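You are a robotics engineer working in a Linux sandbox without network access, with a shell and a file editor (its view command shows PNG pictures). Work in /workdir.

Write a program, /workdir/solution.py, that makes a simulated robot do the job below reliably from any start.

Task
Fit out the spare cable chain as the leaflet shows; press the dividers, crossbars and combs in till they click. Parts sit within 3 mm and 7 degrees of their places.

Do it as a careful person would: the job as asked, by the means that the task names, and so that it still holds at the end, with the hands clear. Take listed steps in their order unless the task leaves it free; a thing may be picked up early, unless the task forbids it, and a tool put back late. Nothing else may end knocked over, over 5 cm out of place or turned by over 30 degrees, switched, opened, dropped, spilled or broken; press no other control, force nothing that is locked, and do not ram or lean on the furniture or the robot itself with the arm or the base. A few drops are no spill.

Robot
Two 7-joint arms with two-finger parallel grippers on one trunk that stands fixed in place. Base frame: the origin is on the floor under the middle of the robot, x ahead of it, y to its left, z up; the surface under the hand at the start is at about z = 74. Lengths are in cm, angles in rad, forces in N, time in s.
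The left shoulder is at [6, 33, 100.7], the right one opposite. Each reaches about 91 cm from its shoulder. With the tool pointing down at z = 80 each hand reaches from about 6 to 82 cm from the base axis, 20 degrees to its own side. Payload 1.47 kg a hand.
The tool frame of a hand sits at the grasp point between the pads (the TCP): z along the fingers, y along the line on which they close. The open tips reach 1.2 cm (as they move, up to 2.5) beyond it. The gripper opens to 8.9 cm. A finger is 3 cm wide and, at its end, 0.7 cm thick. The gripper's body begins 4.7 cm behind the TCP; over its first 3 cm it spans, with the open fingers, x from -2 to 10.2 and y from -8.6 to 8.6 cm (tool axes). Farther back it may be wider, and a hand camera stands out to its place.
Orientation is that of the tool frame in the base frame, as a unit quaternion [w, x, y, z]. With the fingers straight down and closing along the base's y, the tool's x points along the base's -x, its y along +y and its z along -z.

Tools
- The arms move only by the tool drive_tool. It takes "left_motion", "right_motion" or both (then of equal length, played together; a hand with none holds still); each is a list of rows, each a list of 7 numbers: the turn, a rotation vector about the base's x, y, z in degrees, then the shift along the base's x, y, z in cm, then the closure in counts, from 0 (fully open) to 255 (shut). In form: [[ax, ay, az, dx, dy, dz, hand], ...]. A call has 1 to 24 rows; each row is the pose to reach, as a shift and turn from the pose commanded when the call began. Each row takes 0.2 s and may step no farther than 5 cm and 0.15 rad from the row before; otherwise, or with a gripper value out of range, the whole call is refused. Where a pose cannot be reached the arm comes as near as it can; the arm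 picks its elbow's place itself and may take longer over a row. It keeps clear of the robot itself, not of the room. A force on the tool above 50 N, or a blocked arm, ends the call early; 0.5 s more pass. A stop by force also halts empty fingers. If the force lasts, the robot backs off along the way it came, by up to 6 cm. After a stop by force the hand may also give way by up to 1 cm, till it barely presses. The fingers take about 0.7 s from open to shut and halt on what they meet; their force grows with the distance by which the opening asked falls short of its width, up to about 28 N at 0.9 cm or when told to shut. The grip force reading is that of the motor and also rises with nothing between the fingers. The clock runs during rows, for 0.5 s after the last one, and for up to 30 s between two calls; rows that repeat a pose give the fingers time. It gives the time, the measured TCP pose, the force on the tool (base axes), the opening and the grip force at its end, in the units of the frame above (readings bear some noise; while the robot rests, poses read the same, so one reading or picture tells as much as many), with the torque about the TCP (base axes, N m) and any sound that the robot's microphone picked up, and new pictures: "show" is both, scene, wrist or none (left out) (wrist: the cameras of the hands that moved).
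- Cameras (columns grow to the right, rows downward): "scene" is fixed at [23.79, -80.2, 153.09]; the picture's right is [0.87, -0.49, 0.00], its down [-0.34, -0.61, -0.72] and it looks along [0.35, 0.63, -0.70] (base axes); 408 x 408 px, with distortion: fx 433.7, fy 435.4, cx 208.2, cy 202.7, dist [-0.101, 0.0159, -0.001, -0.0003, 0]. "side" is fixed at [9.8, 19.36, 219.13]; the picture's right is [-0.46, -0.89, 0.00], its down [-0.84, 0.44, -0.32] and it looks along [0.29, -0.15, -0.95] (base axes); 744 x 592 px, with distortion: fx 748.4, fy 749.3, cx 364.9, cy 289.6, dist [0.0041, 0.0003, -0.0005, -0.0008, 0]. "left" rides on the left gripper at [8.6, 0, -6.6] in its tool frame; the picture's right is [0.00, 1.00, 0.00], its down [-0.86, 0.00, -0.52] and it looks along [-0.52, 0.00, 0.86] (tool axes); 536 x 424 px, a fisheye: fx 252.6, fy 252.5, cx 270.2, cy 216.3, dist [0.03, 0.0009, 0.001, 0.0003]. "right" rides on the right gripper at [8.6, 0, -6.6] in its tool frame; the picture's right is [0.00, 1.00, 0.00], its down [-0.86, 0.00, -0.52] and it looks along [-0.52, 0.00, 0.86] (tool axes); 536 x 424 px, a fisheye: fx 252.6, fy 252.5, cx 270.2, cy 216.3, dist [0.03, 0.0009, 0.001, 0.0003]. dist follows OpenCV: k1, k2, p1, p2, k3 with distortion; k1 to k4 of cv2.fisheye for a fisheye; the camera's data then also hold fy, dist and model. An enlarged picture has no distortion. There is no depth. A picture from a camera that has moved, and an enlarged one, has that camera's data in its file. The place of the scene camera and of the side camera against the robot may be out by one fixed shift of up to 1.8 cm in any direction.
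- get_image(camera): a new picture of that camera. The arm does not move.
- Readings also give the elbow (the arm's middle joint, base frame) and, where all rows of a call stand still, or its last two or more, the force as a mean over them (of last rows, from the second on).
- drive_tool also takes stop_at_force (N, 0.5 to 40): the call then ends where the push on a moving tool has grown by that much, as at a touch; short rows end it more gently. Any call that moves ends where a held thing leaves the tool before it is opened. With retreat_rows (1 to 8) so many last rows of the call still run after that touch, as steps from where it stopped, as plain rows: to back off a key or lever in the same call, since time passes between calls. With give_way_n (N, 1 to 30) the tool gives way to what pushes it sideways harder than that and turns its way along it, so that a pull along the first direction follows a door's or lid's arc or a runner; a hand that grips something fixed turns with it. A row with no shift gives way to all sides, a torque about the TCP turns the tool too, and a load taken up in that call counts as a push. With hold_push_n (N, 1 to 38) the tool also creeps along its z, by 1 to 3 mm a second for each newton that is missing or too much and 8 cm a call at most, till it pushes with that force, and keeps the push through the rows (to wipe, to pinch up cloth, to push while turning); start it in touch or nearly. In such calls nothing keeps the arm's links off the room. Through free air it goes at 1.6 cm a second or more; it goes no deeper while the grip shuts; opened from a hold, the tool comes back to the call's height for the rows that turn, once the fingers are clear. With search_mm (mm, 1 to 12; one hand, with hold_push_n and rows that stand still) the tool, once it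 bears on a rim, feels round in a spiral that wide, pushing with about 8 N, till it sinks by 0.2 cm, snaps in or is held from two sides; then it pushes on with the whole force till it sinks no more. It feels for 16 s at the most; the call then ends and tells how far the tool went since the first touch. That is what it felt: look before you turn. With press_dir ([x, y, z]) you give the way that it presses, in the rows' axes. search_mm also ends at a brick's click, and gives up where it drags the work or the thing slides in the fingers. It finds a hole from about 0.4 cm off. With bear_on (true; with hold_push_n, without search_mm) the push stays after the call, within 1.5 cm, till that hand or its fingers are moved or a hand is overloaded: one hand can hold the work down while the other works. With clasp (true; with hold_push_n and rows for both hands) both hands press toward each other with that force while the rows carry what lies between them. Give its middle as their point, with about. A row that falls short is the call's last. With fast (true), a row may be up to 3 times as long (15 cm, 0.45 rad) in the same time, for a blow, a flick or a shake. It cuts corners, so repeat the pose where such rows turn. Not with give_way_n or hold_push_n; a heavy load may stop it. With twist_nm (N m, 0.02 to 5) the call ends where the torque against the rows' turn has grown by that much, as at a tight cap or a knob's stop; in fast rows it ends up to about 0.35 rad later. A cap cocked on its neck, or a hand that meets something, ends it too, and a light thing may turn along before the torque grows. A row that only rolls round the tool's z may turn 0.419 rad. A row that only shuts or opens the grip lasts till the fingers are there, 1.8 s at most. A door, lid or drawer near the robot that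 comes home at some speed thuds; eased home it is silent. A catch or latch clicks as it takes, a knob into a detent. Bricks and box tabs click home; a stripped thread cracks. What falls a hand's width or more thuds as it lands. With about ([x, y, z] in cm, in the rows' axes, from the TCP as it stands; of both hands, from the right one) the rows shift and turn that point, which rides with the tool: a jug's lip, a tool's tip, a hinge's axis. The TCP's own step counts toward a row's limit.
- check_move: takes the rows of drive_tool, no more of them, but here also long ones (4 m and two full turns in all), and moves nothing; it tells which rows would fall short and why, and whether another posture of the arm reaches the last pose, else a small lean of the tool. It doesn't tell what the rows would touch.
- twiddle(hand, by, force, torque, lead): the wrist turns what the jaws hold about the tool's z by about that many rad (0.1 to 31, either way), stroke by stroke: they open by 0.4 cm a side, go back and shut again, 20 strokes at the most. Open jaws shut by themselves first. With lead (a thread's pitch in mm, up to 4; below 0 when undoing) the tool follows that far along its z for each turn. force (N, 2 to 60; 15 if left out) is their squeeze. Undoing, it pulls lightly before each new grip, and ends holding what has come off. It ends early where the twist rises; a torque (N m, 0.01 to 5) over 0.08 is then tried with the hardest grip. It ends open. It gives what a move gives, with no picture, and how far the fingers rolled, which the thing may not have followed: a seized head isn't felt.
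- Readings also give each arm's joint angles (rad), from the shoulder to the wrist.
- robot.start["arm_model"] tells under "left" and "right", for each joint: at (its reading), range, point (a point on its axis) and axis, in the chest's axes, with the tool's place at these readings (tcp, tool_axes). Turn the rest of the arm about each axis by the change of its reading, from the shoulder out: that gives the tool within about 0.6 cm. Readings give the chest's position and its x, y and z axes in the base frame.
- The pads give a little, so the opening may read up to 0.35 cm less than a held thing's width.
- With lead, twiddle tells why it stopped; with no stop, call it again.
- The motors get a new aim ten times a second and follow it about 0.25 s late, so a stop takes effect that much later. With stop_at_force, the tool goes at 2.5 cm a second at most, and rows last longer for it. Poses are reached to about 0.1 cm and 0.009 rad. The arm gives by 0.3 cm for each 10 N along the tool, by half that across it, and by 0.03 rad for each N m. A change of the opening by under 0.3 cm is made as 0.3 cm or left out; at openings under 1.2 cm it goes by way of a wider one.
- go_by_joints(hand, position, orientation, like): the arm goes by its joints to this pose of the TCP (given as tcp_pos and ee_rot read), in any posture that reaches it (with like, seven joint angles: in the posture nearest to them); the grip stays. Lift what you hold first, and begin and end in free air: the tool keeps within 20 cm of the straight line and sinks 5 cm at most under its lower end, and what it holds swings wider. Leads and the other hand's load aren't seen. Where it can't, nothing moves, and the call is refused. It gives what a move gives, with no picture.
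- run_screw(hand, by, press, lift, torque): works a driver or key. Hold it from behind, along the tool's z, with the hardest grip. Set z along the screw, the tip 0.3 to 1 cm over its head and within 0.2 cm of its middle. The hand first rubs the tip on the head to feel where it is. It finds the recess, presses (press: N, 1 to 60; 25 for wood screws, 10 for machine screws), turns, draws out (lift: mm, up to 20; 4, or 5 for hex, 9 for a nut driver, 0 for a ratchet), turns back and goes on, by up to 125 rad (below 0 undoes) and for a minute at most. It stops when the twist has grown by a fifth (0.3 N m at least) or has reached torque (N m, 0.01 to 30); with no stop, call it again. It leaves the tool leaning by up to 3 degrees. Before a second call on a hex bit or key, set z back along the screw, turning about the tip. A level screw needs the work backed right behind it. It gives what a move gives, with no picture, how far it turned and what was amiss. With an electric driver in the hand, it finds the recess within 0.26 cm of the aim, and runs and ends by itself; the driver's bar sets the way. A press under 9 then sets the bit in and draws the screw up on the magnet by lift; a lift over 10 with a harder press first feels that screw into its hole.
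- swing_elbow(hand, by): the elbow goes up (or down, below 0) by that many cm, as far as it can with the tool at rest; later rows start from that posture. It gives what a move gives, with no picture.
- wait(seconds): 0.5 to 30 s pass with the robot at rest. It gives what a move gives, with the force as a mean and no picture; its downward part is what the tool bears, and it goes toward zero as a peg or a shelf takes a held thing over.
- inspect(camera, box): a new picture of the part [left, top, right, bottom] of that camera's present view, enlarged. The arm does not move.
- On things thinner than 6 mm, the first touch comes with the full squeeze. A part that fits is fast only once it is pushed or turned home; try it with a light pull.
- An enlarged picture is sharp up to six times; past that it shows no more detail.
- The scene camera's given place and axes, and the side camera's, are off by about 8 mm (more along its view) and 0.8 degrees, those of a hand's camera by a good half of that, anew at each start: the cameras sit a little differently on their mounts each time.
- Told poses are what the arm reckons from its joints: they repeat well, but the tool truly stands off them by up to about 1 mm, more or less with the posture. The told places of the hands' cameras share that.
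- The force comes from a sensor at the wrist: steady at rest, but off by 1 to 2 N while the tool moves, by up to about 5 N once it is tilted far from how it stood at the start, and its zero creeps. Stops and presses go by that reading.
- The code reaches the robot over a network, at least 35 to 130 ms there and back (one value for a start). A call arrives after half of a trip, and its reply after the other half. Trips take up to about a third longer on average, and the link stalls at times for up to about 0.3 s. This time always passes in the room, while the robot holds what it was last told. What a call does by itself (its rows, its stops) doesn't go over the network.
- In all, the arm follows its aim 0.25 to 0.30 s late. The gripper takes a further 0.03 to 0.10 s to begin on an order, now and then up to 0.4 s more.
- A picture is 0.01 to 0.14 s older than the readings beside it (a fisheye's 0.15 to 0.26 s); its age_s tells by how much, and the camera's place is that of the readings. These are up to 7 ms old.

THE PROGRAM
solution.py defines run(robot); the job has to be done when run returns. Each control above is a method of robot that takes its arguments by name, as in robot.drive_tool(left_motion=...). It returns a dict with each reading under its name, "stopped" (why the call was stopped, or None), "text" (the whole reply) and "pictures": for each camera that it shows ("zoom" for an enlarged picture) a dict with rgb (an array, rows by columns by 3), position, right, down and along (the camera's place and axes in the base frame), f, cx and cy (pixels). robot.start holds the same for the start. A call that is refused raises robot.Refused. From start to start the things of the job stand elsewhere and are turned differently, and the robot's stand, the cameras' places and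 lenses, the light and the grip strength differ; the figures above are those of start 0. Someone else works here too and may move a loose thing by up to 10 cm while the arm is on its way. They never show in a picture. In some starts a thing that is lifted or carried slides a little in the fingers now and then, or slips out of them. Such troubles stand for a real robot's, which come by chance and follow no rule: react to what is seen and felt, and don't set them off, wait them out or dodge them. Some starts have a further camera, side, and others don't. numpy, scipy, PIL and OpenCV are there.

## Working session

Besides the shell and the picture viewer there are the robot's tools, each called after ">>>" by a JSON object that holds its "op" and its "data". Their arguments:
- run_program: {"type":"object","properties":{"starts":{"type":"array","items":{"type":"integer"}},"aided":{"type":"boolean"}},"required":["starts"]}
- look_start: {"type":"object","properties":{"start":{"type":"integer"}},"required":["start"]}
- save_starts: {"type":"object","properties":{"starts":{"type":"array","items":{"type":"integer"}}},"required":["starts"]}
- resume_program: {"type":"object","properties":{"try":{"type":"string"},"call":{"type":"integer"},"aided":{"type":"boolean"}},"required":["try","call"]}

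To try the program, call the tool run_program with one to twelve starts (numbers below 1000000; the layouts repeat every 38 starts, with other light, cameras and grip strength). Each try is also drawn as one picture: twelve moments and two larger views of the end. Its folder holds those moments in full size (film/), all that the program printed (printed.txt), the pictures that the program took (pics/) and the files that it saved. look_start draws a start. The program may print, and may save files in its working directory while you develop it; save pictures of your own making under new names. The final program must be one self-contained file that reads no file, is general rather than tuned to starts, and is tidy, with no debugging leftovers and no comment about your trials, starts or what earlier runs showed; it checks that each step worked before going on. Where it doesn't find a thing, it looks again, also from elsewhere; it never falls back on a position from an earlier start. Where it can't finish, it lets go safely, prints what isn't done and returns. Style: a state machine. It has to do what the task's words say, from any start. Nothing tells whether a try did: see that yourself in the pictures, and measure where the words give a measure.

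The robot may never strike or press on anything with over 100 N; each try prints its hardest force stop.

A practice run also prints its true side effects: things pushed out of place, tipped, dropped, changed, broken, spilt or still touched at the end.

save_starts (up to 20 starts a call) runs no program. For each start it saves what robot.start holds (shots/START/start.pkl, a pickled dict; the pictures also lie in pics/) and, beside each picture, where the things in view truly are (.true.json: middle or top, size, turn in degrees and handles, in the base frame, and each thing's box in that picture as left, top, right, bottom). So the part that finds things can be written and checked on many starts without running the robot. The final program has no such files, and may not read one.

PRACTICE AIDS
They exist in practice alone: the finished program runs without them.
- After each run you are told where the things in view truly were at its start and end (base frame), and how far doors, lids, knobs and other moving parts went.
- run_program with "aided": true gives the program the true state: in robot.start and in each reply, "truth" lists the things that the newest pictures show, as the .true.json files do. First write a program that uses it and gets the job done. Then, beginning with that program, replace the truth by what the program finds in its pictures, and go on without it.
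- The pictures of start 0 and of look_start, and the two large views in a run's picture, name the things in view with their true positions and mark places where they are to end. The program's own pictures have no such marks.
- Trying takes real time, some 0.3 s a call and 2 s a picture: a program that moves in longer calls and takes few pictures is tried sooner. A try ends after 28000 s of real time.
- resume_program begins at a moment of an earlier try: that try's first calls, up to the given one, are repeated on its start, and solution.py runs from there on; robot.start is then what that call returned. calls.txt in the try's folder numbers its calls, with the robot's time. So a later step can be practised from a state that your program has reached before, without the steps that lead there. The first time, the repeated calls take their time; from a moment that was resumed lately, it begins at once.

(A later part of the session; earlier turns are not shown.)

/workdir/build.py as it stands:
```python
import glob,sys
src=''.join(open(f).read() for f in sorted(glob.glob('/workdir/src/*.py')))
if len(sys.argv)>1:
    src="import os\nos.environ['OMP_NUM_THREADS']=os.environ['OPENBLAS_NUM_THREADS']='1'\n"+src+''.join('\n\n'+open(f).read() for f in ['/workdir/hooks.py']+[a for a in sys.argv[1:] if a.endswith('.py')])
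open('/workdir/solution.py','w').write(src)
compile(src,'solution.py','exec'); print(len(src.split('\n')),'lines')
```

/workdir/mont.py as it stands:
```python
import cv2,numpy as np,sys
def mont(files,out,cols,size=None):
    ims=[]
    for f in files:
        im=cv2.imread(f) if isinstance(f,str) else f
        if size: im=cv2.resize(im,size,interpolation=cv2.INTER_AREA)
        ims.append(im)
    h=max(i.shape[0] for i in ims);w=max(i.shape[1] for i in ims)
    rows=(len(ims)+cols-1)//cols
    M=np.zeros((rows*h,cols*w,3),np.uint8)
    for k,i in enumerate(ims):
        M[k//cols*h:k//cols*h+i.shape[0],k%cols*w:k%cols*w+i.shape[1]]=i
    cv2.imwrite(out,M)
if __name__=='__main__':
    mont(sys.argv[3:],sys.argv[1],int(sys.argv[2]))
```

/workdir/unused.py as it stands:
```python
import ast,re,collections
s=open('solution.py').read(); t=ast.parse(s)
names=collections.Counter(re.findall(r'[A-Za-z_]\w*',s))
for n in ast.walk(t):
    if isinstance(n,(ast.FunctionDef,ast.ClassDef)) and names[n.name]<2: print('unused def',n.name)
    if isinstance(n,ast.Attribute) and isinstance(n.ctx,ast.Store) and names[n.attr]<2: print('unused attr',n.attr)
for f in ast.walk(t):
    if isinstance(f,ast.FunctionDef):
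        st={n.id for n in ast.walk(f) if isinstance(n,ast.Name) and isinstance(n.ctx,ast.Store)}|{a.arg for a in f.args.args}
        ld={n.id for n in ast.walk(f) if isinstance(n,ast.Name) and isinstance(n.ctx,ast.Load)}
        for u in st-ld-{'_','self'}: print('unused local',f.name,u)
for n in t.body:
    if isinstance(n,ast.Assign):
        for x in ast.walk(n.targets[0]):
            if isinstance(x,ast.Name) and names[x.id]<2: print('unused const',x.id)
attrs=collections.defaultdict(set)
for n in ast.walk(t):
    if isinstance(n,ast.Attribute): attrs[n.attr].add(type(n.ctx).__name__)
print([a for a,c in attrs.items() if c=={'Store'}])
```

```bash
cd /workdir && cat lg.sh; ./lg.sh 049_start150 650 668 | cut -c1-200; echo; ./lg.sh 049_start154 248 262 | cut -c1-200; grep -n "def missed" -B75 -A3 src/g_plan.py | head -10; sed -n '/def cheapest/,/def pick(self)/p' src/g_plan.py | sed -n '18,140p'
```

```text
#!/bin/bash
# lg.sh RUN [all]  : condensed log
d=/workdir/runs/$1; [ -d $d ] || d=$(ls -d /workdir/runs/$1* | tail -1)
if [ -z "$2" ]; then grep -v "^#" $d/log.txt | cut -c1-230; else awk -v a=$2 -v b=$3 '/^#[0-9]/{n=substr($1,2)+0} n>=a&&n<=b' $d/log.txt | grep -v " pic " | sed 's/stopped in row \([0-9]*\) ([a-z]* hand): /STOP\1 /; s/the force on the tool changed by as much as was asked.*got/force/; s/; the commanded pose is now the measured one//; s/.stop_at_force./sf/' | cut -c1-260; fi
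    relocate True 0.00 d[-0.01  0.01 -0.02] r[-0.  -0.  -0.1] at [76.66 18.97 74.68] tilt 0  (0.2s)
== decide crossbar call 650 cpu 93 setbacks 0
    pick None (0.3s)
    nudge ('cost 3.3', 'left', 'shove', array([-4.,  0.]), 'tilt 11', 'moves', array([-2.1,  0. ]), 'turn 24') (4.3s)
== nudge crossbar call 650 cpu 97 setbacks 0
#651 873 go_by l 0  [77.51, 22.06, 88.94] F [-1.2, 0.0, 0.1] w 2.81 0.0 
#652 875 drive l 2  [77.5, 22.06, 89.03] F [-1.1, -0.1, 0.6] w 0.0 21.0 
#653 876 drive l 1  [77.71, 22.02, 86.13] F [-0.8, -0.3, 1.2] w 0.0 20.5 
#654 876 drive l 1  [77.47, 22.08, 85.51] F [-0.9, 0.0, 0.3] w 0.0 20.5 
    verify 0.83 n214 d[ 0.05 -0.04 -0.06] r[ 0.1 -0.5  0.3]  (0.1s)
#657 879 drive l 2  [78.7, 22.24, 79.88] F [-1.3, 0.2, 0.5] w 0.0 20.2 
#658 882 drive l 10 {sf: 4} [79.26, 22.37, 77.24] F [-1.2, -0.1, 0.3] w 0.0 20.3 
#659 884 drive l 5 {sf: 3} [79.32, 22.42, 76.77] F [-1.2, 0.1, 0.3] w 0.0 21.0 
#660 886 drive l 11 {sf: 6} [75.04, 22.39, 76.77] F [-0.8, 0.3, 0.6] w 0.0 20.6 
#661 887 drive l 1  [75.3, 22.34, 76.85] F [-1.1, -0.2, 0.5] w 0.0 20.6 
#662 888 drive l 2  [74.45, 22.19, 80.78] F [-1.1, 0.1, 0.4] w 0.0 20.7 
== locate crossbar call 662 cpu 97 setbacks 0.5
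#663 890 drive l 3  [74.48, 22.18, 88.96] F [-1.0, -0.2, 0.3] w 0.0 21.0 
#664 893 go_by l 0  [67.68, 23.38, 91.88] F [-1.2, 0.0, 0.8] w 0.0 21.0 
#665 894 drive l 1  [67.71, 23.38, 91.88] F [-1.1, 0.0, 0.6] w 0.0 20.3 
#668 896 drive l 3  [67.76, 14.44, 91.9] F [-1.5, 0.2, 0.2] w 0.0 20.8 

    relocate True 0.00 d[ 0.08 -0.03 -0.01] r[ 0.  0. -0.] at [79.85 -7.3  74.46] tilt 97  (0.3s)
== decide divider call 248 cpu 69 setbacks 0
    pick None (0.0s)
    nudge ('cost 4.7', 'right', 'shove', array([-3.5, -2. ]), 'tilt 27', 'moves', array([-2.3,  0.7]), 'turn 27') (8.5s)
== nudge divider call 248 cpu 77 setbacks 0
#249 375 go_by r 0  [78.44, -9.62, 88.98] F [-0.1, 0.1, 0.1] w 3.63 0.1 
#250 376 drive r 2  [78.44, -9.63, 88.98] F [0.1, 0.2, 0.1] w 0.0 19.8 
#251 377 drive r 2  [78.42, -9.61, 84.61] F [0.1, 0.2, 0.3] w 0.0 20.4 
    verify 0.75 n270 d[ 0.09  0.01 -0.06] r[-0.2 -0.3 -0. ]  (0.0s)
#254 379 drive r 2  [80.94, -8.42, 79.28] F [0.0, 0.7, 0.6] w 0.0 20.3 
#255 382 drive r 10 {sf: 4} [82.11, -7.87, 76.67] F [0.1, 0.3, -0.2] w 0.0 19.8 
#256 384 drive r 5 {sf: 3} [82.25, -7.76, 76.42] F [0.1, 0.3, -0.2] w 0.0 20.0 
#257 386 drive r 11 {sf: 6} [78.57, -9.99, 76.38] F [0.7, 0.3, 0.8] w 0.0 19.5 
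#258 387 drive r 1  [78.71, -9.88, 76.42] F [0.0, 0.1, -0.2] w 0.0 19.5 
#259 388 drive r 2  [77.18, -10.62, 80.05] F [0.2, 0.2, -0.7] w 0.0 20.5 
== locate divider call 259 cpu 78 setbacks 0.5
#260 390 drive r 3  [77.17, -10.6, 89.01] F [-0.1, 0.0, -0.3] w 0.0 20.1 
#261 392 go_by r 0  [70.91, -2.08, 91.74] F [0.2, 0.0, -0.4] w 0.0 20.2 
#262 392 drive r 1  [70.92, -2.1, 91.72] F [0.0, -0.1, -0.2] w 0.0 20.3 
237-        """For each grasp the least cost of setting the part in with it, and the seat's pose for that."""
238-        best, seats = np.full(len(grasps), np.inf), np.zeros((len(grasps), 4, 4))
239-        usable = np.flatnonzero(np.isfinite(costs))
240-        for rank, seat in enumerate(self.seats if len(usable) else ()):
241-            for T in seat @ self.kind.shape.alike:
242-                tools = self.world.chain @ T @ grasps[usable]
243-                free = (tools[:, 2, 2] < -0.5) & (arm.joints.stretch(tools) < arm.joints.SPAN)
244-                for opening in (pinch.width, pinch.width + 0.6):
245-                    free[free] = fits_in(self.relief, tools[free], opening, room)
246-                if not free.any():
        return sorted(found, key=lambda entry: entry[1])

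    def settings(self, arm, pinch, grasps, costs, room=0.0):
        """For each grasp the least cost of setting the part in with it, and the seat's pose for that."""
        best, seats = np.full(len(grasps), np.inf), np.zeros((len(grasps), 4, 4))
        usable = np.flatnonzero(np.isfinite(costs))
        for rank, seat in enumerate(self.seats if len(usable) else ()):
            for T in seat @ self.kind.shape.alike:
                tools = self.world.chain @ T @ grasps[usable]
                free = (tools[:, 2, 2] < -0.5) & (arm.joints.stretch(tools) < arm.joints.SPAN)
                for opening in (pinch.width, pinch.width + 0.6):
                    free[free] = fits_in(self.relief, tools[free], opening, room)
                if not free.any():
                    continue
                tools = tools[free]
                _, first, group = np.unique(np.round(tools[:, :3, :2].reshape(-1, 6) * 20), True, True, axis=0)
                paths = np.stack([above(arm, tools[first]), tools[first]], 1)
                total = costs[usable[free]] + arm.joints.postures(paths)[1][group.ravel()] + 0.02 * rank
                better = usable[free][total < best[usable[free]]]
                best[better], seats[better] = total[total < best[usable[free]]], T
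            if np.isfinite(best).any() and self.kind is DIVIDERS and best.min() < 2:
                break
        return best, seats

    @lru_cache(maxsize=2)
    def takings(self, arm):
        """The pinch, and a choice of grasps with their costs, by which the arm could set the part in."""
        pinch = PINCHES[self.kind][SETTING[self.kind][0]]
        grasps, bite, _, cost = pinch.grasps
        costs, _ = self.settings(arm, pinch, grasps, setting_cost(self.kind, pinch, grasps, bite, cost))
        order = np.argsort(costs)[:np.isfinite(costs).sum()]
        return pinch, grasps[order], costs[order]

    def passings(self, arm, pinch, grasps):
        """For each grasp the cost of passing the part on to the other arm, as far as a quick test tells,
        for each of the other's takings."""
        theirs, takings, costs = self.takings(self.other(arm))
        outline = fingers(round(pinch.width + 0.5, 1)).skin(1.3)
        outline = np.vstack([outline[outline[:, 2] > tip_of(pinch.width) - 5], PALM.corners[16:32]])
        table = np.full((len(grasps), min(len(takings), 30)), np.inf)
        chosen = evenly(len(takings), 30) if len(takings) > 60 else np.arange(table.shape[1])
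        for column, k in enumerate(chosen):
            open_angle = np.flatnonzero(grasps[:, :3, 2] @ takings[k, :3, 2] < 0.4)
            points = apply(inverse(takings[k]) @ grasps[open_angle], outline).reshape(-1, 3).astype(np.float32)
            distance = fingers(round(theirs.width + 0.5, 1)).distance(points).reshape(-1, len(outline)).min(1)
            table[open_angle, column] = np.where(distance > 0.25, costs[k] + 2 * np.maximum(0.6 - distance, 0), np.inf)
        return table, takings[chosen]

    def meeting(self, arm, grasp, taking):
        """Where the part changes hands: its pose, and the joint angles of giver and taker."""
        taker = self.other(arm)
        across = unit(grasp[:3, 2] - taking[:3, 2]) * -arm.side
        between = grasp[:3, 2] + taking[:3, 2]
        between = between if np.linalg.norm(between) > 0.2 else -(grasp[:3, 0] + 0.5 * taking[:3, 0])
        own = frame(between - (between @ across) * across, across)
        turns = turn(Y, np.array([180, 160, 140, 120, 200, 100, 70, 40, 0, -40, -80, -120])) @ inverse(own)
        parts = np.concatenate([shift(x, 0, SAFE + 3) @ turns for x in (39, 44, 52)])
        giving = np.stack([parts @ grasp, back(parts @ grasp, 7)], 1)
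        taken = np.stack([back(parts @ taking, 7), parts @ taking], 1)
        (q_giver, strain_giver), (q_taker, strain_taker) = arm.joints.postures(giving), taker.joints.postures(taken)
        over_chain = np.abs(apply(inverse(self.world.chain), parts[:, :3, 3])[:, 0]) < 10
        costs = strain_giver + strain_taker + over_chain
        for tools in (*giving.transpose(1, 0, 2, 3), *taken.transpose(1, 0, 2, 3)):
            costs[~fits_in(self.relief, raised(tools, -2.5), 5.0, 1.0)] = np.inf
        k = costs.argmin()
        return (parts[k], q_giver[k], q_taker[k]) if np.isfinite(costs[k]) else None

    def passing(self, arm, pinch, grasp, least=0.3):
        """How the other arm takes the part over: (cost, its pinch, its grasp, the meeting), or None."""
        theirs = self.takings(self.other(arm))[0]
        table, takings = self.passings(arm, pinch, grasp[None])
        for k in np.argsort(table[0])[:min(8, np.isfinite(table).sum())]:
            if hands_apart(grasp, pinch.width, takings[k], theirs.width) > least:
                meeting = self.meeting(arm, grasp, takings[k])
                if meeting:
                    return table[0, k], theirs, takings[k], meeting
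        return None

    def missed(self, tools):
        """The cost of trying tool poses again that are like those which have failed."""
        gaps = [gap(miss, tools) for miss in self.thing.misses]
        return sum(2.5 * np.exp(-(length / 1.5) ** 2 - (degrees / 30) ** 2) for length, degrees in gaps)

    def free_grasps(self, arm, pinch):
        """The grasps that the arm may get at where the part lies, with their openings and costs."""
        grasps, bite, _, cost = pinch.grasps
        tools = self.thing.T @ grasps
        chosen = np.flatnonzero((tools[:, 2, 2] < -0.3) & (arm.joints.stretch(tools) < arm.joints.SPAN))

        def clear(tools, spare, room):
            free = np.ones(len(tools), bool)
            for length, wider in ((0, spare), (0, 0), (1.5, spare), (4, spare)):
                free[free] = fits_in(self.relief, back(tools[free], length), pinch.width + wider, room)
            return free

        chosen = chosen[clear(tools[chosen], 0.3, -0.3)]
        tools = tools[chosen]
        snug, free = clear(tools, 0.5, -0.15), clear(tools, 0.5, 0)
        easy = free & fits_in(self.relief, tools, pinch.width + 0.8, 0.15)
        roomy = easy & fits_in(self.relief, tools, pinch.width + 1.3, 0.45)
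        extra = 0.02 * angle(tools[:, :3, 2], -Z) + 5.0 * ~snug + 4.0 * ~free + 1.0 * ~easy + 0.6 * ~roomy
        openings = pinch.width + 0.3 + 0.2 * snug + 0.3 * easy + 0.5 * roomy
        return grasps[chosen], bite[chosen], cost[chosen], extra + self.missed(tools), openings

    def picks(self, arm, pinch):
        """The arm's best pick with that pinch for each sequel: set in, pass on, lay aside."""
        grasps, bite, firmness, extra, openings = self.free_grasps(arm, pinch)
        if not len(grasps):
            return
        tools = self.thing.T @ grasps
        paths = np.stack([above(arm, back(tools, HOVER)), back(tools, HOVER), tools,
                          above(arm, raised(tools, 7))], 1)
        underreach = np.maximum(apply(self.thing.T, self.kind.shape.corners)[:, 2].min()
                                - back(tools, -tip_of(pinch.width))[:, 2, 3], 0)
        sequels = {"set": lambda: self.settings(arm, pinch, grasps,
                                                setting_cost(self.kind, pinch, grasps, bite, 0 * firmness))[0],
                   "pass": lambda: 1.5 + self.passings(arm, pinch, grasps)[0].min(1, initial=np.inf),
                   "lay": lambda: 7.0 + 1.5 * self.thing.lays + 3 * underreach
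                   + 0.3 * np.linalg.norm(tools[:, :3, 3] - self.thing.place, axis=1)}
        for sequel, further in sequels.items():
            if sequel != "lay" and not self.seats:
                continue
            for k, cost, q in self.cheapest(arm, paths, firmness + extra + further())[:6]:
```

```bash
cd /workdir && python build.py && python unused.py; awk 'length>120' solution.py | wc -l; grep -n "open(\|pickle\|import " solution.py; cp solution.py old/solution_050pure.py
```

```text
2571 lines
[]
0
8:import itertools
9:from collections import namedtuple
10:from functools import cached_property, lru_cache
12:import cv2
13:import numpy as np
14:from scipy import ndimage
15:from scipy.spatial import ConvexHull
16:from scipy.spatial.transform import Rotation
```

>>> {"op": "run_program", "data": {"starts": [1007,1008,1009,1010,1011,1012,1013,1014,1015,1016,1017,1018]}}

```text
start 1007: the program ran to its end; ended at 1192 s after 898 calls; force stops 0; side effects: none; picture: runs/050_start1007/film.png
truly, at the start (base frame, cm): chain shelf middle [73.4, -38.6, 76.1], turned -83.0 degrees; chain shelf middle [74.1, -45.1, 76.1], turned -83.0 degrees; chain divider middle [53.6, -29.4, 75.6], turned 144.0 degrees; chain divider middle [53.6, -16.9, 75.4], turned 167.0 degrees; chain divider middle [43.1, -13.5, 74.4], turned 57.0 degrees; chain divider middle [64.3, -51.6, 75.3], turned 117.0 degrees; chain crossbar middle [52.7, 24.9, 74.7], turned 23.0 degrees; chain crossbar middle [59.3, 35.0, 74.7], turned 6.0 degrees; chain crossbar middle [36.3, 14.3, 74.7], turned 2.0 degrees; chain crossbar middle [62.2, 17.6, 74.7], turned -24.0 degrees; chain crossbar middle [75.9, 21.2, 74.7], turned -5.0 degrees; tie comb middle [75.3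, 6.4, 74.6], turned -177.0 degrees; tie comb middle [58.3, -24.1, 75.8], turned -168.0 degrees; divider holder middle [67.0, -42.6, 74.9], turned -83.0 degrees
truly, at the end (base frame, cm): chain shelf middle [56.5, -3.8, 77.4], turned -90.0 degrees; chain shelf middle [56.5, -16.2, 77.4], turned 90.0 degrees; chain divider middle [58.3, -16.2, 76.8], turned -90.0 degrees; chain divider middle [58.3, -3.8, 76.8], turned 90.0 degrees; chain divider middle [54.7, -3.8, 76.8], turned -90.0 degrees; chain divider middle [54.7, -16.2, 76.8], turned -90.0 degrees; chain crossbar middle [56.5, -16.2, 79.1], turned -90.0 degrees; chain crossbar middle [56.5, -3.8, 79.1], turned 90.0 degrees; chain crossbar middle [56.5, -10.0, 79.1], turned 90.0 degrees; chain crossbar middle [56.5, -22.4, 79.1], turned -90.0 degrees; chain crossbar middle [56.5, 2.4, 79.1], turned 90.0 degrees; tie comb middle [56.5, -28.7, 76.5], turned -90.0 degrees; tie comb middle [56.5, 8.7, 76.5], turned -90.0 degrees; divider holder middle [67.0, -42.8, 74.9], turned -83.0 degrees

start 1008: the program ran to its end; ended at 1005 s after 823 calls; force stops 0; side effects: none; picture: runs/050_start1008/film.png
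truly, at the start (base frame, cm): chain shelf middle [76.8, -36.2, 76.1], turned -89.0 degrees; chain shelf middle [76.9, -42.8, 76.1], turned -89.0 degrees; chain divider middle [71.0, -23.5, 74.6], turned -112.0 degrees; chain divider middle [49.6, -6.4, 74.4], turned 151.0 degrees; chain divider middle [64.0, -31.1, 75.5], turned -38.0 degrees; chain divider middle [63.3, -21.3, 75.6], turned -144.0 degrees; chain crossbar middle [53.9, 30.6, 74.7], turned 16.0 degrees; chain crossbar middle [45.8, 3.3, 74.7], turned 134.0 degrees; chain crossbar middle [72.9, 19.0, 74.7], turned -166.0 degrees; chain crossbar middle [87.5, 25.9, 74.7], turned 20.0 degrees; chain crossbar middle [73.8, 32.9, 74.7], turned 58.0 degrees; tie comb middle [79.1, -25.0, 74.6], turned -32.0 degrees; tie comb middle [63.0, 9.2, 75.8], turned -20.0 degrees
truly, at the end (base frame, cm): chain shelf middle [61.5, 1.2, 77.4], turned 90.0 degrees; chain shelf middle [61.5, -11.2, 77.4], turned -90.0 degrees; chain divider middle [59.7, -11.2, 76.8], turned 90.0 degrees; chain divider middle [59.7, 1.2, 76.8], turned 90.0 degrees; chain divider middle [63.3, -11.2, 76.8], turned 90.0 degrees; chain divider middle [63.3, 1.2, 76.8], turned -90.0 degrees; chain crossbar middle [61.5, 1.2, 79.1], turned 90.0 degrees; chain crossbar middle [61.5, -17.4, 79.1], turned 90.0 degrees; chain crossbar middle [61.5, -5.0, 79.1], turned 90.0 degrees; chain crossbar middle [61.5, -11.2, 79.1], turned 90.0 degrees; chain crossbar middle [61.5, 7.4, 79.1], turned 90.0 degrees; tie comb middle [61.5, 13.7, 76.5], turned 90.0 degrees; tie comb middle [61.5, -23.7, 76.5], turned 90.0 degrees; divider holder middle [70.0, -39.5, 74.9], turned -89.0 degrees

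start 1009: the program ran to its end; ended at 1386 s after 1005 calls; force stops 0; side effects: none; picture: runs/050_start1009/film.png
truly, at the start (base frame, cm): chain shelf middle [81.0, -38.2, 76.1], turned -107.0 degrees; chain shelf middle [79.1, -44.5, 76.1], turned -107.0 degrees; chain divider middle [53.5, -22.6, 74.7], turned 9.0 degrees; chain divider middle [56.5, -28.6, 74.4], turned -26.0 degrees; chain divider middle [51.9, -2.2, 74.4], turned 172.0 degrees; chain divider middle [48.7, -11.6, 74.4], turned 98.0 degrees; chain crossbar middle [58.4, 21.4, 74.7], turned 76.0 degrees; chain crossbar middle [41.4, 12.5, 74.7], turned 103.0 degrees; chain crossbar middle [46.1, 24.5, 74.7], turned 6.0 degrees; chain crossbar middle [67.7, 36.0, 74.7], turned 32.0 degrees; chain crossbar middle [75.1, 17.5, 74.7], turned -24.0 degrees; tie comb middle [81.3, 27.9, 74.6], turned -65.0 degrees; tie comb middle [63.2, -17.8, 75.8], turned 3.0 degrees
truly, at the end (base frame, cm): chain shelf middle [61.5, 1.2, 77.4], turned -90.0 degrees; chain shelf middle [61.5, -11.2, 77.4], turned 90.0 degrees; chain divider middle [59.7, -11.2, 76.8], turned 90.0 degrees; chain divider middle [63.3, -11.2, 76.8], turned 90.0 degrees; chain divider middle [59.7, 1.2, 76.8], turned 90.0 degrees; chain divider middle [63.3, 1.2, 76.8], turned -90.0 degrees; chain crossbar middle [61.5, 1.2, 79.1], turned 90.0 degrees; chain crossbar middle [61.5, -17.4, 79.1], turned 90.0 degrees; chain crossbar middle [61.5, 7.4, 79.1], turned 90.0 degrees; chain crossbar middle [61.5, -5.0, 79.1], turned 90.0 degrees; chain crossbar middle [61.5, -11.2, 79.1], turned -90.0 degrees; tie comb middle [61.5, -23.7, 76.5], turned 90.0 degrees; tie comb middle [61.5, 13.7,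 76.5], turned 90.0 degrees; divider holder middle [73.6, -39.3, 74.9], turned -107.0 degrees
lay: the right arm was stopped: stopped (right hand): the held thing left the tool; the commanded pose is now the measured one
pick: the left hand has lost what it held
hand_over: the right arm finds no free way
carry: the left arm was stopped: stopped (left hand): the held thing left the tool; the commanded pose is now the measured one
measure: the crossbar has slipped
measure: the crossbar has slipped
pick: the left hand has lost what it held

start 1010: the program ran to its end; ended at 1056 s after 831 calls; force stops 0; side effects: none; picture: runs/050_start1010/film.png
truly, at the start (base frame, cm): chain shelf middle [62.9, -28.1, 76.1], turned -92.0 degrees; chain shelf middle [62.8, -34.7, 76.1], turned -92.0 degrees; chain divider middle [43.5, -32.8, 75.2], turned 48.0 degrees; chain divider middle [73.4, -28.7, 74.4], turned 99.0 degrees; chain divider middle [54.4, 7.8, 75.7], turned 34.0 degrees; chain divider middle [38.0, -19.9, 74.4], turned -4.0 degrees; chain crossbar middle [88.9, 36.7, 74.7], turned -73.0 degrees; chain crossbar middle [36.4, 30.7, 74.7], turned -142.0 degrees; chain crossbar middle [41.1, 8.2, 74.7], turned 37.0 degrees; chain crossbar middle [61.9, 37.0, 74.7], turned 174.0 degrees; chain crossbar middle [73.3, 28.1, 74.7], turned 155.0 degrees; tie comb middle [65.8, -17.1, 74.6], turned 3.0 degrees; tie comb middle [41.9, -7.8, 74.6], turned 77.0 degrees; comb holder middle [71.0, 5.0, 74.8], turned -90.0 degrees; divider holder middle [56.0, -31.2, 74.9], turned -92.0 degrees
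truly, at the end (base frame, cm): chain shelf middle [56.5, 11.2, 77.4], turned -90.0 degrees; chain shelf middle [56.5, -1.2, 77.4], turned -90.0 degrees; chain divider middle [54.7, -1.2, 76.8], turned -90.0 degrees; chain divider middle [54.7, 11.2, 76.8], turned 90.0 degrees; chain divider middle [58.3, 11.2, 76.8], turned -90.0 degrees; chain divider middle [58.3, -1.2, 76.8], turned -90.0 degrees; chain crossbar middle [56.5, 17.4, 79.1], turned 90.0 degrees; chain crossbar middle [56.5, 5.0, 79.1], turned -90.0 degrees; chain crossbar middle [56.5, -7.4, 79.1], turned 90.0 degrees; chain crossbar middle [56.5, 11.2, 79.1], turned 90.0 degrees; chain crossbar middle [56.5, -1.2, 79.1], turned 90.0 degrees; tie comb middle [56.5, -13.7, 76.5], turned -90.0 degrees; tie comb middle [56.5, 23.7, 76.5], turned -90.0 degrees; divider holder middle [56.0, -31.2, 74.9], turned -92.0 degrees
pick: the jaws shut to 1.2 cm on the shelf, not to 2.4

start 1011: the program ran to its end; ended at 1369 s after 993 calls; force stops 1, the hardest at 52 N; side effects: none; picture: runs/050_start1011/film.png
truly, at the start (base frame, cm): chain shelf middle [66.8, -24.2, 76.1], turned -90.0 degrees; chain shelf middle [66.8, -30.8, 76.1], turned -90.0 degrees; chain divider middle [41.1, -0.6, 74.4], turned 16.0 degrees; chain divider middle [71.8, -41.6, 74.4], turned 99.0 degrees; chain divider middle [56.2, 0.7, 75.4], turned 82.0 degrees; chain divider middle [76.0, -7.4, 74.4], turned -65.0 degrees; chain crossbar middle [35.1, 22.4, 74.7], turned 74.0 degrees; chain crossbar middle [65.9, 33.1, 74.7], turned -108.0 degrees; chain crossbar middle [54.1, 45.6, 74.7], turned -49.0 degrees; chain crossbar middle [65.2, 19.8, 74.7], turned -4.0 degrees; chain crossbar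 middle [39.2, 40.6, 74.7], turned 12.0 degrees; tie comb middle [72.7, -14.3, 74.6], turned 62.0 degrees; tie comb middle [67.6, 20.7, 75.6], turned -4.0 degrees; comb holder middle [71.0, 5.0, 74.8], turned -90.0 degrees
truly, at the end (base frame, cm): chain shelf middle [56.5, 11.2, 77.4], turned 90.0 degrees; chain shelf middle [56.5, -1.2, 77.4], turned -90.0 degrees; chain divider middle [58.3, -1.2, 76.8], turned 90.0 degrees; chain divider middle [54.7, 11.2, 76.8], turned -90.0 degrees; chain divider middle [58.3, 11.2, 76.8], turned -90.0 degrees; chain divider middle [54.7, -1.2, 76.8], turned 90.0 degrees; chain crossbar middle [56.5, -7.4, 79.1], turned 90.0 degrees; chain crossbar middle [56.5, -1.2, 79.1], turned -90.0 degrees; chain crossbar middle [56.5, 5.0, 79.1], turned -90.0 degrees; chain crossbar middle [56.5, 11.2, 79.1], turned -90.0 degrees; chain crossbar middle [56.5, 17.4, 79.1], turned -90.0 degrees; tie comb middle [56.5, 23.7, 76.5], turned -90.0 degrees; tie comb middle [56.5, -13.7, 76.5], turned -90.0 degrees; divider holder middle [60.0, -27.5, 74.9], turned -90.0 degrees
align: the left arm was stopped: stopped in row 8 (left hand): the force on the tool passed its limit at 52 N (the readings are from after the stop); the commanded pose is now the measured one

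start 1012: the program ran to its end; ended at 1145 s after 854 calls; force stops 0; side effects: none; picture: runs/050_start1012/film.png
truly, at the start (base frame, cm): chain shelf middle [61.1, -24.4, 76.1], turned -102.0 degrees; chain shelf middle [59.7, -30.8, 76.1], turned -102.0 degrees; chain divider middle [60.6, -3.0, 75.6], turned -162.0 degrees; chain divider middle [48.2, -0.5, 74.4], turned -121.0 degrees; chain divider middle [58.2, -6.7, 75.3], turned 179.0 degrees; chain divider middle [70.3, -15.3, 74.4], turned -150.0 degrees; chain crossbar middle [85.7, 42.8, 74.7], turned 17.0 degrees; chain crossbar middle [34.6, 38.5, 74.7], turned -36.0 degrees; chain crossbar middle [48.7, 36.0, 74.7], turned -81.0 degrees; chain crossbar middle [73.2, 32.4, 74.7], turned 25.0 degrees; chain crossbar middle [76.5, 47.4, 74.7], turned -2.0 degrees; tie comb middle [40.6, 12.8, 74.6], turned -140.0 degrees; tie comb middle [87.8, -25.7, 74.6], turned 154.0 degrees; divider holder middle [53.8, -26.2, 74.9], turned -102.0 degrees
truly, at the end (base frame, cm): chain shelf middle [61.6, 16.2, 77.4], turned 90.0 degrees; chain shelf middle [61.5, 3.8, 77.4], turned -90.0 degrees; chain divider middle [59.7, 3.8, 76.8], turned -90.0 degrees; chain divider middle [63.3, 3.8, 76.8], turned -90.0 degrees; chain divider middle [63.3, 16.2, 76.8], turned 90.0 degrees; chain divider middle [59.7, 16.2, 76.8], turned 90.0 degrees; chain crossbar middle [61.5, -2.4, 79.1], turned 90.0 degrees; chain crossbar middle [61.5, 3.8, 79.1], turned -90.0 degrees; chain crossbar middle [61.5, 10.0, 79.1], turned -90.0 degrees; chain crossbar middle [61.5, 22.4, 79.1], turned 90.0 degrees; chain crossbar middle [61.5, 16.2, 79.1], turned 90.0 degrees; tie comb middle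 [61.5, 28.7, 76.5], turned 90.0 degrees; tie comb middle [61.5, -8.7, 76.5], turned -90.0 degrees; divider holder middle [53.8, -26.2, 74.9], turned -102.0 degrees
insert: the left hand has lost what it held

start 1013: the program ran to its end; ended at 1008 s after 810 calls; force stops 0; side effects: none; picture: runs/050_start1013/film.png
truly, at the start (base frame, cm): chain shelf middle [74.2, -37.7, 76.1], turned -98.0 degrees; chain shelf middle [73.2, -44.2, 76.1], turned -98.0 degrees; chain divider middle [47.7, -10.0, 74.4], turned 102.0 degrees; chain divider middle [36.4, -37.1, 74.4], turned 9.0 degrees; chain divider middle [40.5, -10.1, 74.4], turned -179.0 degrees; chain divider middle [46.6, -20.5, 74.4], turned -154.0 degrees; chain crossbar middle [55.9, 30.7, 74.7], turned 4.0 degrees; chain crossbar middle [48.9, -2.7, 74.7], turned -23.0 degrees; chain crossbar middle [37.5, 4.7, 74.7], turned -160.0 degrees; chain crossbar middle [45.7, 23.6, 74.7], turned -65.0 degrees; chain crossbar middle [67.4, 35.7, 74.7], turned 89.0 degrees; tie comb middle [69.7, 23.8, 74.6], turned 144.0 degrees; tie comb middle [61.9, -25.8, 75.6], turned -90.0 degrees; divider holder middle [67.0, -40.0, 74.9], turned -98.0 degrees
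truly, at the end (base frame, cm): chain shelf middle [61.4, -11.2, 77.4], turned 90.0 degrees; chain shelf middle [61.5, 1.2, 77.4], turned 90.0 degrees; chain divider middle [59.7, -11.2, 76.8], turned -90.0 degrees; chain divider middle [63.3, -11.2, 76.8], turned -90.0 degrees; chain divider middle [63.3, 1.2, 76.8], turned -90.0 degrees; chain divider middle [59.7, 1.2, 76.8], turned -90.0 degrees; chain crossbar middle [61.5, 7.4, 79.1], turned -90.0 degrees; chain crossbar middle [61.5, -17.4, 79.1], turned -90.0 degrees; chain crossbar middle [61.5, -5.0, 79.1], turned 90.0 degrees; chain crossbar middle [61.5, 1.2, 79.1], turned -90.0 degrees; chain crossbar middle [61.5, -11.2, 79.1], turned -90.0 degrees; tie comb middle [61.5, -23.7, 76.5], turned 90.0 degrees; tie comb middle [61.5, 13.7, 76.5], turned 90.0 degrees; divider holder middle [67.0, -40.0, 74.9], turned -98.0 degrees
align: the left hand has lost what it held

start 1014: the program ran to its end; ended at 1025 s after 808 calls; force stops 0; side effects: none; picture: runs/050_start1014/film.png
truly, at the start (base frame, cm): chain shelf middle [74.6, -23.0, 76.1], turned -92.0 degrees; chain shelf middle [74.4, -29.6, 76.1], turned -92.0 degrees; chain divider middle [48.7, -5.0, 74.4], turned 81.0 degrees; chain divider middle [40.0, -14.1, 74.4], turned 80.0 degrees; chain divider middle [79.6, -14.8, 74.4], turned 55.0 degrees; chain divider middle [39.8, 1.5, 74.4], turned -21.0 degrees; chain crossbar middle [45.4, 46.0, 74.7], turned -103.0 degrees; chain crossbar middle [45.4, 18.8, 74.7], turned 51.0 degrees; chain crossbar middle [65.8, 37.0, 74.7], turned 16.0 degrees; chain crossbar middle [63.2, 53.3, 74.7], turned -86.0 degrees; chain crossbar middle [79.1, 48.7, 74.7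], turned 173.0 degrees; tie comb middle [72.9, 42.0, 74.6], turned -177.0 degrees; tie comb middle [79.2, 30.1, 74.6], turned 151.0 degrees; divider holder middle [67.7, -26.1, 74.9], turned -92.0 degrees
truly, at the end (base frame, cm): chain shelf middle [61.6, 16.2, 77.4], turned 90.0 degrees; chain shelf middle [61.5, 3.8, 77.4], turned -90.0 degrees; chain divider middle [63.3, 16.2, 76.8], turned -90.0 degrees; chain divider middle [63.3, 3.8, 76.8], turned 90.0 degrees; chain divider middle [59.7, 16.2, 76.8], turned 90.0 degrees; chain divider middle [59.7, 3.8, 76.8], turned -90.0 degrees; chain crossbar middle [61.5, 10.0, 79.1], turned -90.0 degrees; chain crossbar middle [61.5, 22.4, 79.1], turned 90.0 degrees; chain crossbar middle [61.5, 16.2, 79.1], turned 90.0 degrees; chain crossbar middle [61.5, -2.4, 79.1], turned -90.0 degrees; chain crossbar middle [61.5, 3.8, 79.1], turned 90.0 degrees; tie comb middle [61.5, -8.7, 76.5], turned 90.0 degrees; tie comb middle [61.5, 28.7, 76.5], turned 90.0 degrees; divider holder middle [67.7, -26.2, 74.9], turned -92.0 degrees
pick: the jaws shut to 1.2 cm on the shelf, not to 2.4

start 1015: the program ran to its end; ended at 1127 s after 887 calls; force stops 0; side effects: none; picture: runs/050_start1015/film.png
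truly, at the start (base frame, cm): chain shelf middle [71.8, -34.2, 76.1], turned -90.0 degrees; chain shelf middle [71.8, -40.8, 76.1], turned -90.0 degrees; chain divider middle [56.9, -28.0, 75.5], turned 45.0 degrees; chain divider middle [50.2, -23.4, 74.4], turned 56.0 degrees; chain divider middle [73.6, -21.8, 74.4], turned -111.0 degrees; chain divider middle [58.2, -50.4, 74.4], turned 112.0 degrees; chain crossbar middle [55.0, 30.8, 74.7], turned 7.0 degrees; chain crossbar middle [70.0, 20.1, 74.7], turned -115.0 degrees; chain crossbar middle [36.7, 22.1, 74.7], turned -22.0 degrees; chain crossbar middle [45.2, 17.3, 74.7], turned 174.0 degrees; chain crossbar middle [73.3, 35.4, 74.7], turned -173.0 degrees; tie comb middle [45.0, -0.3, 74.6], turned -119.0 degrees; tie comb middle [62.3, -1.1, 75.8], turned -17.0 degrees; divider holder middle [65.0, -37.5, 74.9], turned -90.0 degrees
truly, at the end (base frame, cm): chain shelf middle [61.5, -11.2, 77.4], turned -90.0 degrees; chain shelf middle [61.5, 1.2, 77.4], turned -90.0 degrees; chain divider middle [59.7, -11.2, 76.8], turned 90.0 degrees; chain divider middle [59.7, 1.2, 76.8], turned -90.0 degrees; chain divider middle [63.3, -11.2, 76.8], turned -90.0 degrees; chain divider middle [63.3, 1.2, 76.8], turned 90.0 degrees; chain crossbar middle [61.5, -17.4, 79.1], turned -90.0 degrees; chain crossbar middle [61.5, -11.2, 79.1], turned 90.0 degrees; chain crossbar middle [61.5, 7.4, 79.1], turned 90.0 degrees; chain crossbar middle [61.5, -5.0, 79.1], turned 90.0 degrees; chain crossbar middle [61.5, 1.2, 79.1], turned -90.0 degrees; tie comb middle [61.5, 13.7, 76.5], turned 90.0 degrees; tie comb middle [61.5, -23.7, 76.5], turned 90.0 degrees; divider holder middle [65.0, -37.5, 74.9],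 turned -90.0 degrees
pick: the jaws shut to 0.0 cm on the crossbar, not to 2.2

start 1016: the program ran to its end; ended at 1048 s after 838 calls; force stops 0; side effects: none; picture: runs/050_start1016/film.png
truly, at the start (base frame, cm): chain shelf middle [67.4, -32.3, 76.1], turned -82.0 degrees; chain shelf middle [68.4, -38.9, 76.1], turned -82.0 degrees; chain divider middle [49.1, -3.2, 74.8], turned 176.0 degrees; chain divider middle [31.0, -6.5, 74.4], turned 178.0 degrees; chain divider middle [69.6, -21.0, 74.4], turned 73.0 degrees; chain divider middle [64.0, -3.3, 74.8], turned -179.0 degrees; chain crossbar middle [32.2, 18.2, 74.7], turned 173.0 degrees; chain crossbar middle [31.8, 1.0, 74.7], turned -50.0 degrees; chain crossbar middle [60.2, 30.2, 74.7], turned -109.0 degrees; chain crossbar middle [32.2, 30.3, 74.7], turned -80.0 degrees; chain crossbar middle [72.2, 43.5, 74.7], turned 147.0 degrees; tie comb middle [75.4, 22.4, 74.6], turned 156.0 degrees; tie comb middle [56.3, -7.8, 75.8], turned -141.0 degrees; divider holder middle [61.2, -36.5, 74.9], turned -82.0 degrees; comb holder middle [71.0, 0.0, 74.8], turned -90.0 degrees
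truly, at the end (base frame, cm): chain shelf middle [56.5, -6.2, 77.4], turned 90.0 degrees; chain shelf middle [56.5, 6.2, 77.4], turned -90.0 degrees; chain divider middle [54.7, -6.2, 76.8], turned -90.0 degrees; chain divider middle [54.7, 6.2, 76.8], turned -90.0 degrees; chain divider middle [58.3, 6.2, 76.8], turned -90.0 degrees; chain divider middle [58.3, -6.2, 76.8], turned 90.0 degrees; chain crossbar middle [56.5, 12.4, 79.1], turned -90.0 degrees; chain crossbar middle [56.5, -12.4, 79.1], turned -90.0 degrees; chain crossbar middle [56.5, 6.2, 79.1], turned -90.0 degrees; chain crossbar middle [56.5, 0.0, 79.1], turned -90.0 degrees; chain crossbar middle [56.5, -6.2, 79.1], turned 90.0 degrees; tie comb middle [56.5, -18.7, 76.5], turned -90.0 degrees; tie comb middle [56.5, 18.7, 76.5], turned -90.0 degrees; divider holder middle [61.2, -36.5, 74.9], turned -82.0 degrees
locate: the divider is not where it was
locate: the divider is not where it was

start 1017: the program ran to its end; ended at 1106 s after 845 calls; force stops 0; side effects: none; picture: runs/050_start1017/film.png
truly, at the start (base frame, cm): chain shelf middle [64.8, -16.0, 76.1], turned -90.0 degrees; chain shelf middle [64.7, -22.6, 76.1], turned -90.0 degrees; chain divider middle [53.4, -5.3, 75.6], turned 9.0 degrees; chain divider middle [34.1, -3.2, 74.4], turned -37.0 degrees; chain divider middle [47.6, 7.1, 74.7], turned -34.0 degrees; chain divider middle [75.3, -13.5, 74.4], turned -30.0 degrees; chain crossbar middle [64.8, 47.6, 74.7], turned -149.0 degrees; chain crossbar middle [74.4, 34.4, 74.7], turned -77.0 degrees; chain crossbar middle [91.8, 39.9, 74.7], turned 90.0 degrees; chain crossbar middle [42.2, 34.4, 74.7], turned -146.0 degrees; chain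 crossbar middle [51.7, 39.0, 74.7], turned -157.0 degrees; tie comb middle [45.3, -2.0, 74.8], turned 168.0 degrees; tie comb middle [65.8, 24.5, 74.9], turned 0.0 degrees; divider holder middle [58.0, -19.3, 74.9], turned -90.0 degrees
truly, at the end (base frame, cm): chain shelf middle [56.6, 16.2, 77.4], turned 90.0 degrees; chain shelf middle [56.5, 3.8, 77.4], turned -90.0 degrees; chain divider middle [58.3, 16.2, 76.8], turned -90.0 degrees; chain divider middle [58.3, 3.8, 76.8], turned -90.0 degrees; chain divider middle [54.7, 3.8, 76.8], turned 90.0 degrees; chain divider middle [54.7, 16.2, 76.8], turned -90.0 degrees; chain crossbar middle [56.5, 10.0, 79.1], turned -90.0 degrees; chain crossbar middle [56.5, 22.4, 79.1], turned -90.0 degrees; chain crossbar middle [56.5, 3.8, 79.1], turned -90.0 degrees; chain crossbar middle [56.5, -2.4, 79.1], turned -90.0 degrees; chain crossbar middle [56.5, 16.2, 79.1], turned -90.0 degrees; tie comb middle [56.5, 28.7, 76.5], turned -90.0 degrees; tie comb middle [56.5, -8.7, 76.5], turned -90.0 degrees; divider holder middle [58.0, -19.3, 74.9], turned -90.0 degrees
hand_over: the left arm was stopped: stopped (left hand): the held thing left the tool; the commanded pose is now the measured one
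pick: the left hand has lost what it held

start 1018: the program ran to its end; ended at 1002 s after 790 calls; force stops 0; side effects: none; picture: runs/050_start1018/film.png
truly, at the start (base frame, cm): chain shelf middle [66.8, -24.2, 76.1], turned -90.0 degrees; chain shelf middle [66.8, -30.8, 76.1], turned -90.0 degrees; chain divider middle [30.1, -12.6, 74.4], turned 150.0 degrees; chain divider middle [75.7, -20.2, 74.4], turned 75.0 degrees; chain divider middle [65.9, -40.6, 74.4], turned -152.0 degrees; chain divider middle [34.9, -10.5, 74.4], turned 0.0 degrees; chain crossbar middle [39.6, 0.3, 74.7], turned -105.0 degrees; chain crossbar middle [80.4, 26.5, 74.7], turned -66.0 degrees; chain crossbar middle [35.2, 33.9, 74.7], turned 128.0 degrees; chain crossbar middle [65.2, 40.8, 74.7], turned -107.0 degrees; chain crossbar middle [79.1, 35.9, 74.7], turned 67.0 degrees; tie comb middle [40.1, 24.3, 74.6], turned -81.0 degrees; tie comb middle [56.1, 19.5, 75.8], turned 36.0 degrees; comb holder middle [71.0, 5.0, 74.8], turned -90.0 degrees; divider holder middle [60.0, -27.5, 74.9], turned -90.0 degrees
truly, at the end (base frame, cm): chain shelf middle [56.5, 11.2, 77.4], turned 90.0 degrees; chain shelf middle [56.5, -1.2, 77.4], turned -90.0 degrees; chain divider middle [54.7, -1.2, 76.8], turned 90.0 degrees; chain divider middle [54.7, 11.2, 76.8], turned 90.0 degrees; chain divider middle [58.3, 11.2, 76.8], turned -90.0 degrees; chain divider middle [58.3, -1.2, 76.8], turned 90.0 degrees; chain crossbar middle [56.5, -7.4, 79.1], turned -90.0 degrees; chain crossbar middle [56.5, 5.0, 79.1], turned -90.0 degrees; chain crossbar middle [56.5, 17.4, 79.1], turned 90.0 degrees; chain crossbar middle [56.5, 11.2, 79.1],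 turned -90.0 degrees; chain crossbar middle [56.5, -1.2, 79.1], turned 90.0 degrees; tie comb middle [56.5, -13.7, 76.5], turned -90.0 degrees; tie comb middle [56.5, 23.7, 76.5], turned -90.0 degrees; divider holder middle [60.0, -27.5, 74.9], turned -90.0 degrees
```

```bash
cd /workdir && ls runs/050_start1011 && ls runs/050_start1011/pics | wc -l && head -5 runs/050_start1011/calls.txt && grep -n -i "stop\|52" runs/050_start1011/calls.txt | grep -i "limit\|passed" | head; python mont.py v/a.png 4 $(for d in runs/050_*; do ls $d/film/11_*; done)
```

```text
calls.txt
film
film.png
pics
printed.txt
solution.py
406
1 3.7 s go_by_joints
2 7.5 s go_by_joints
3 9.2 s drive_tool
4 10.3 s wait
5 10.4 s inspect
```

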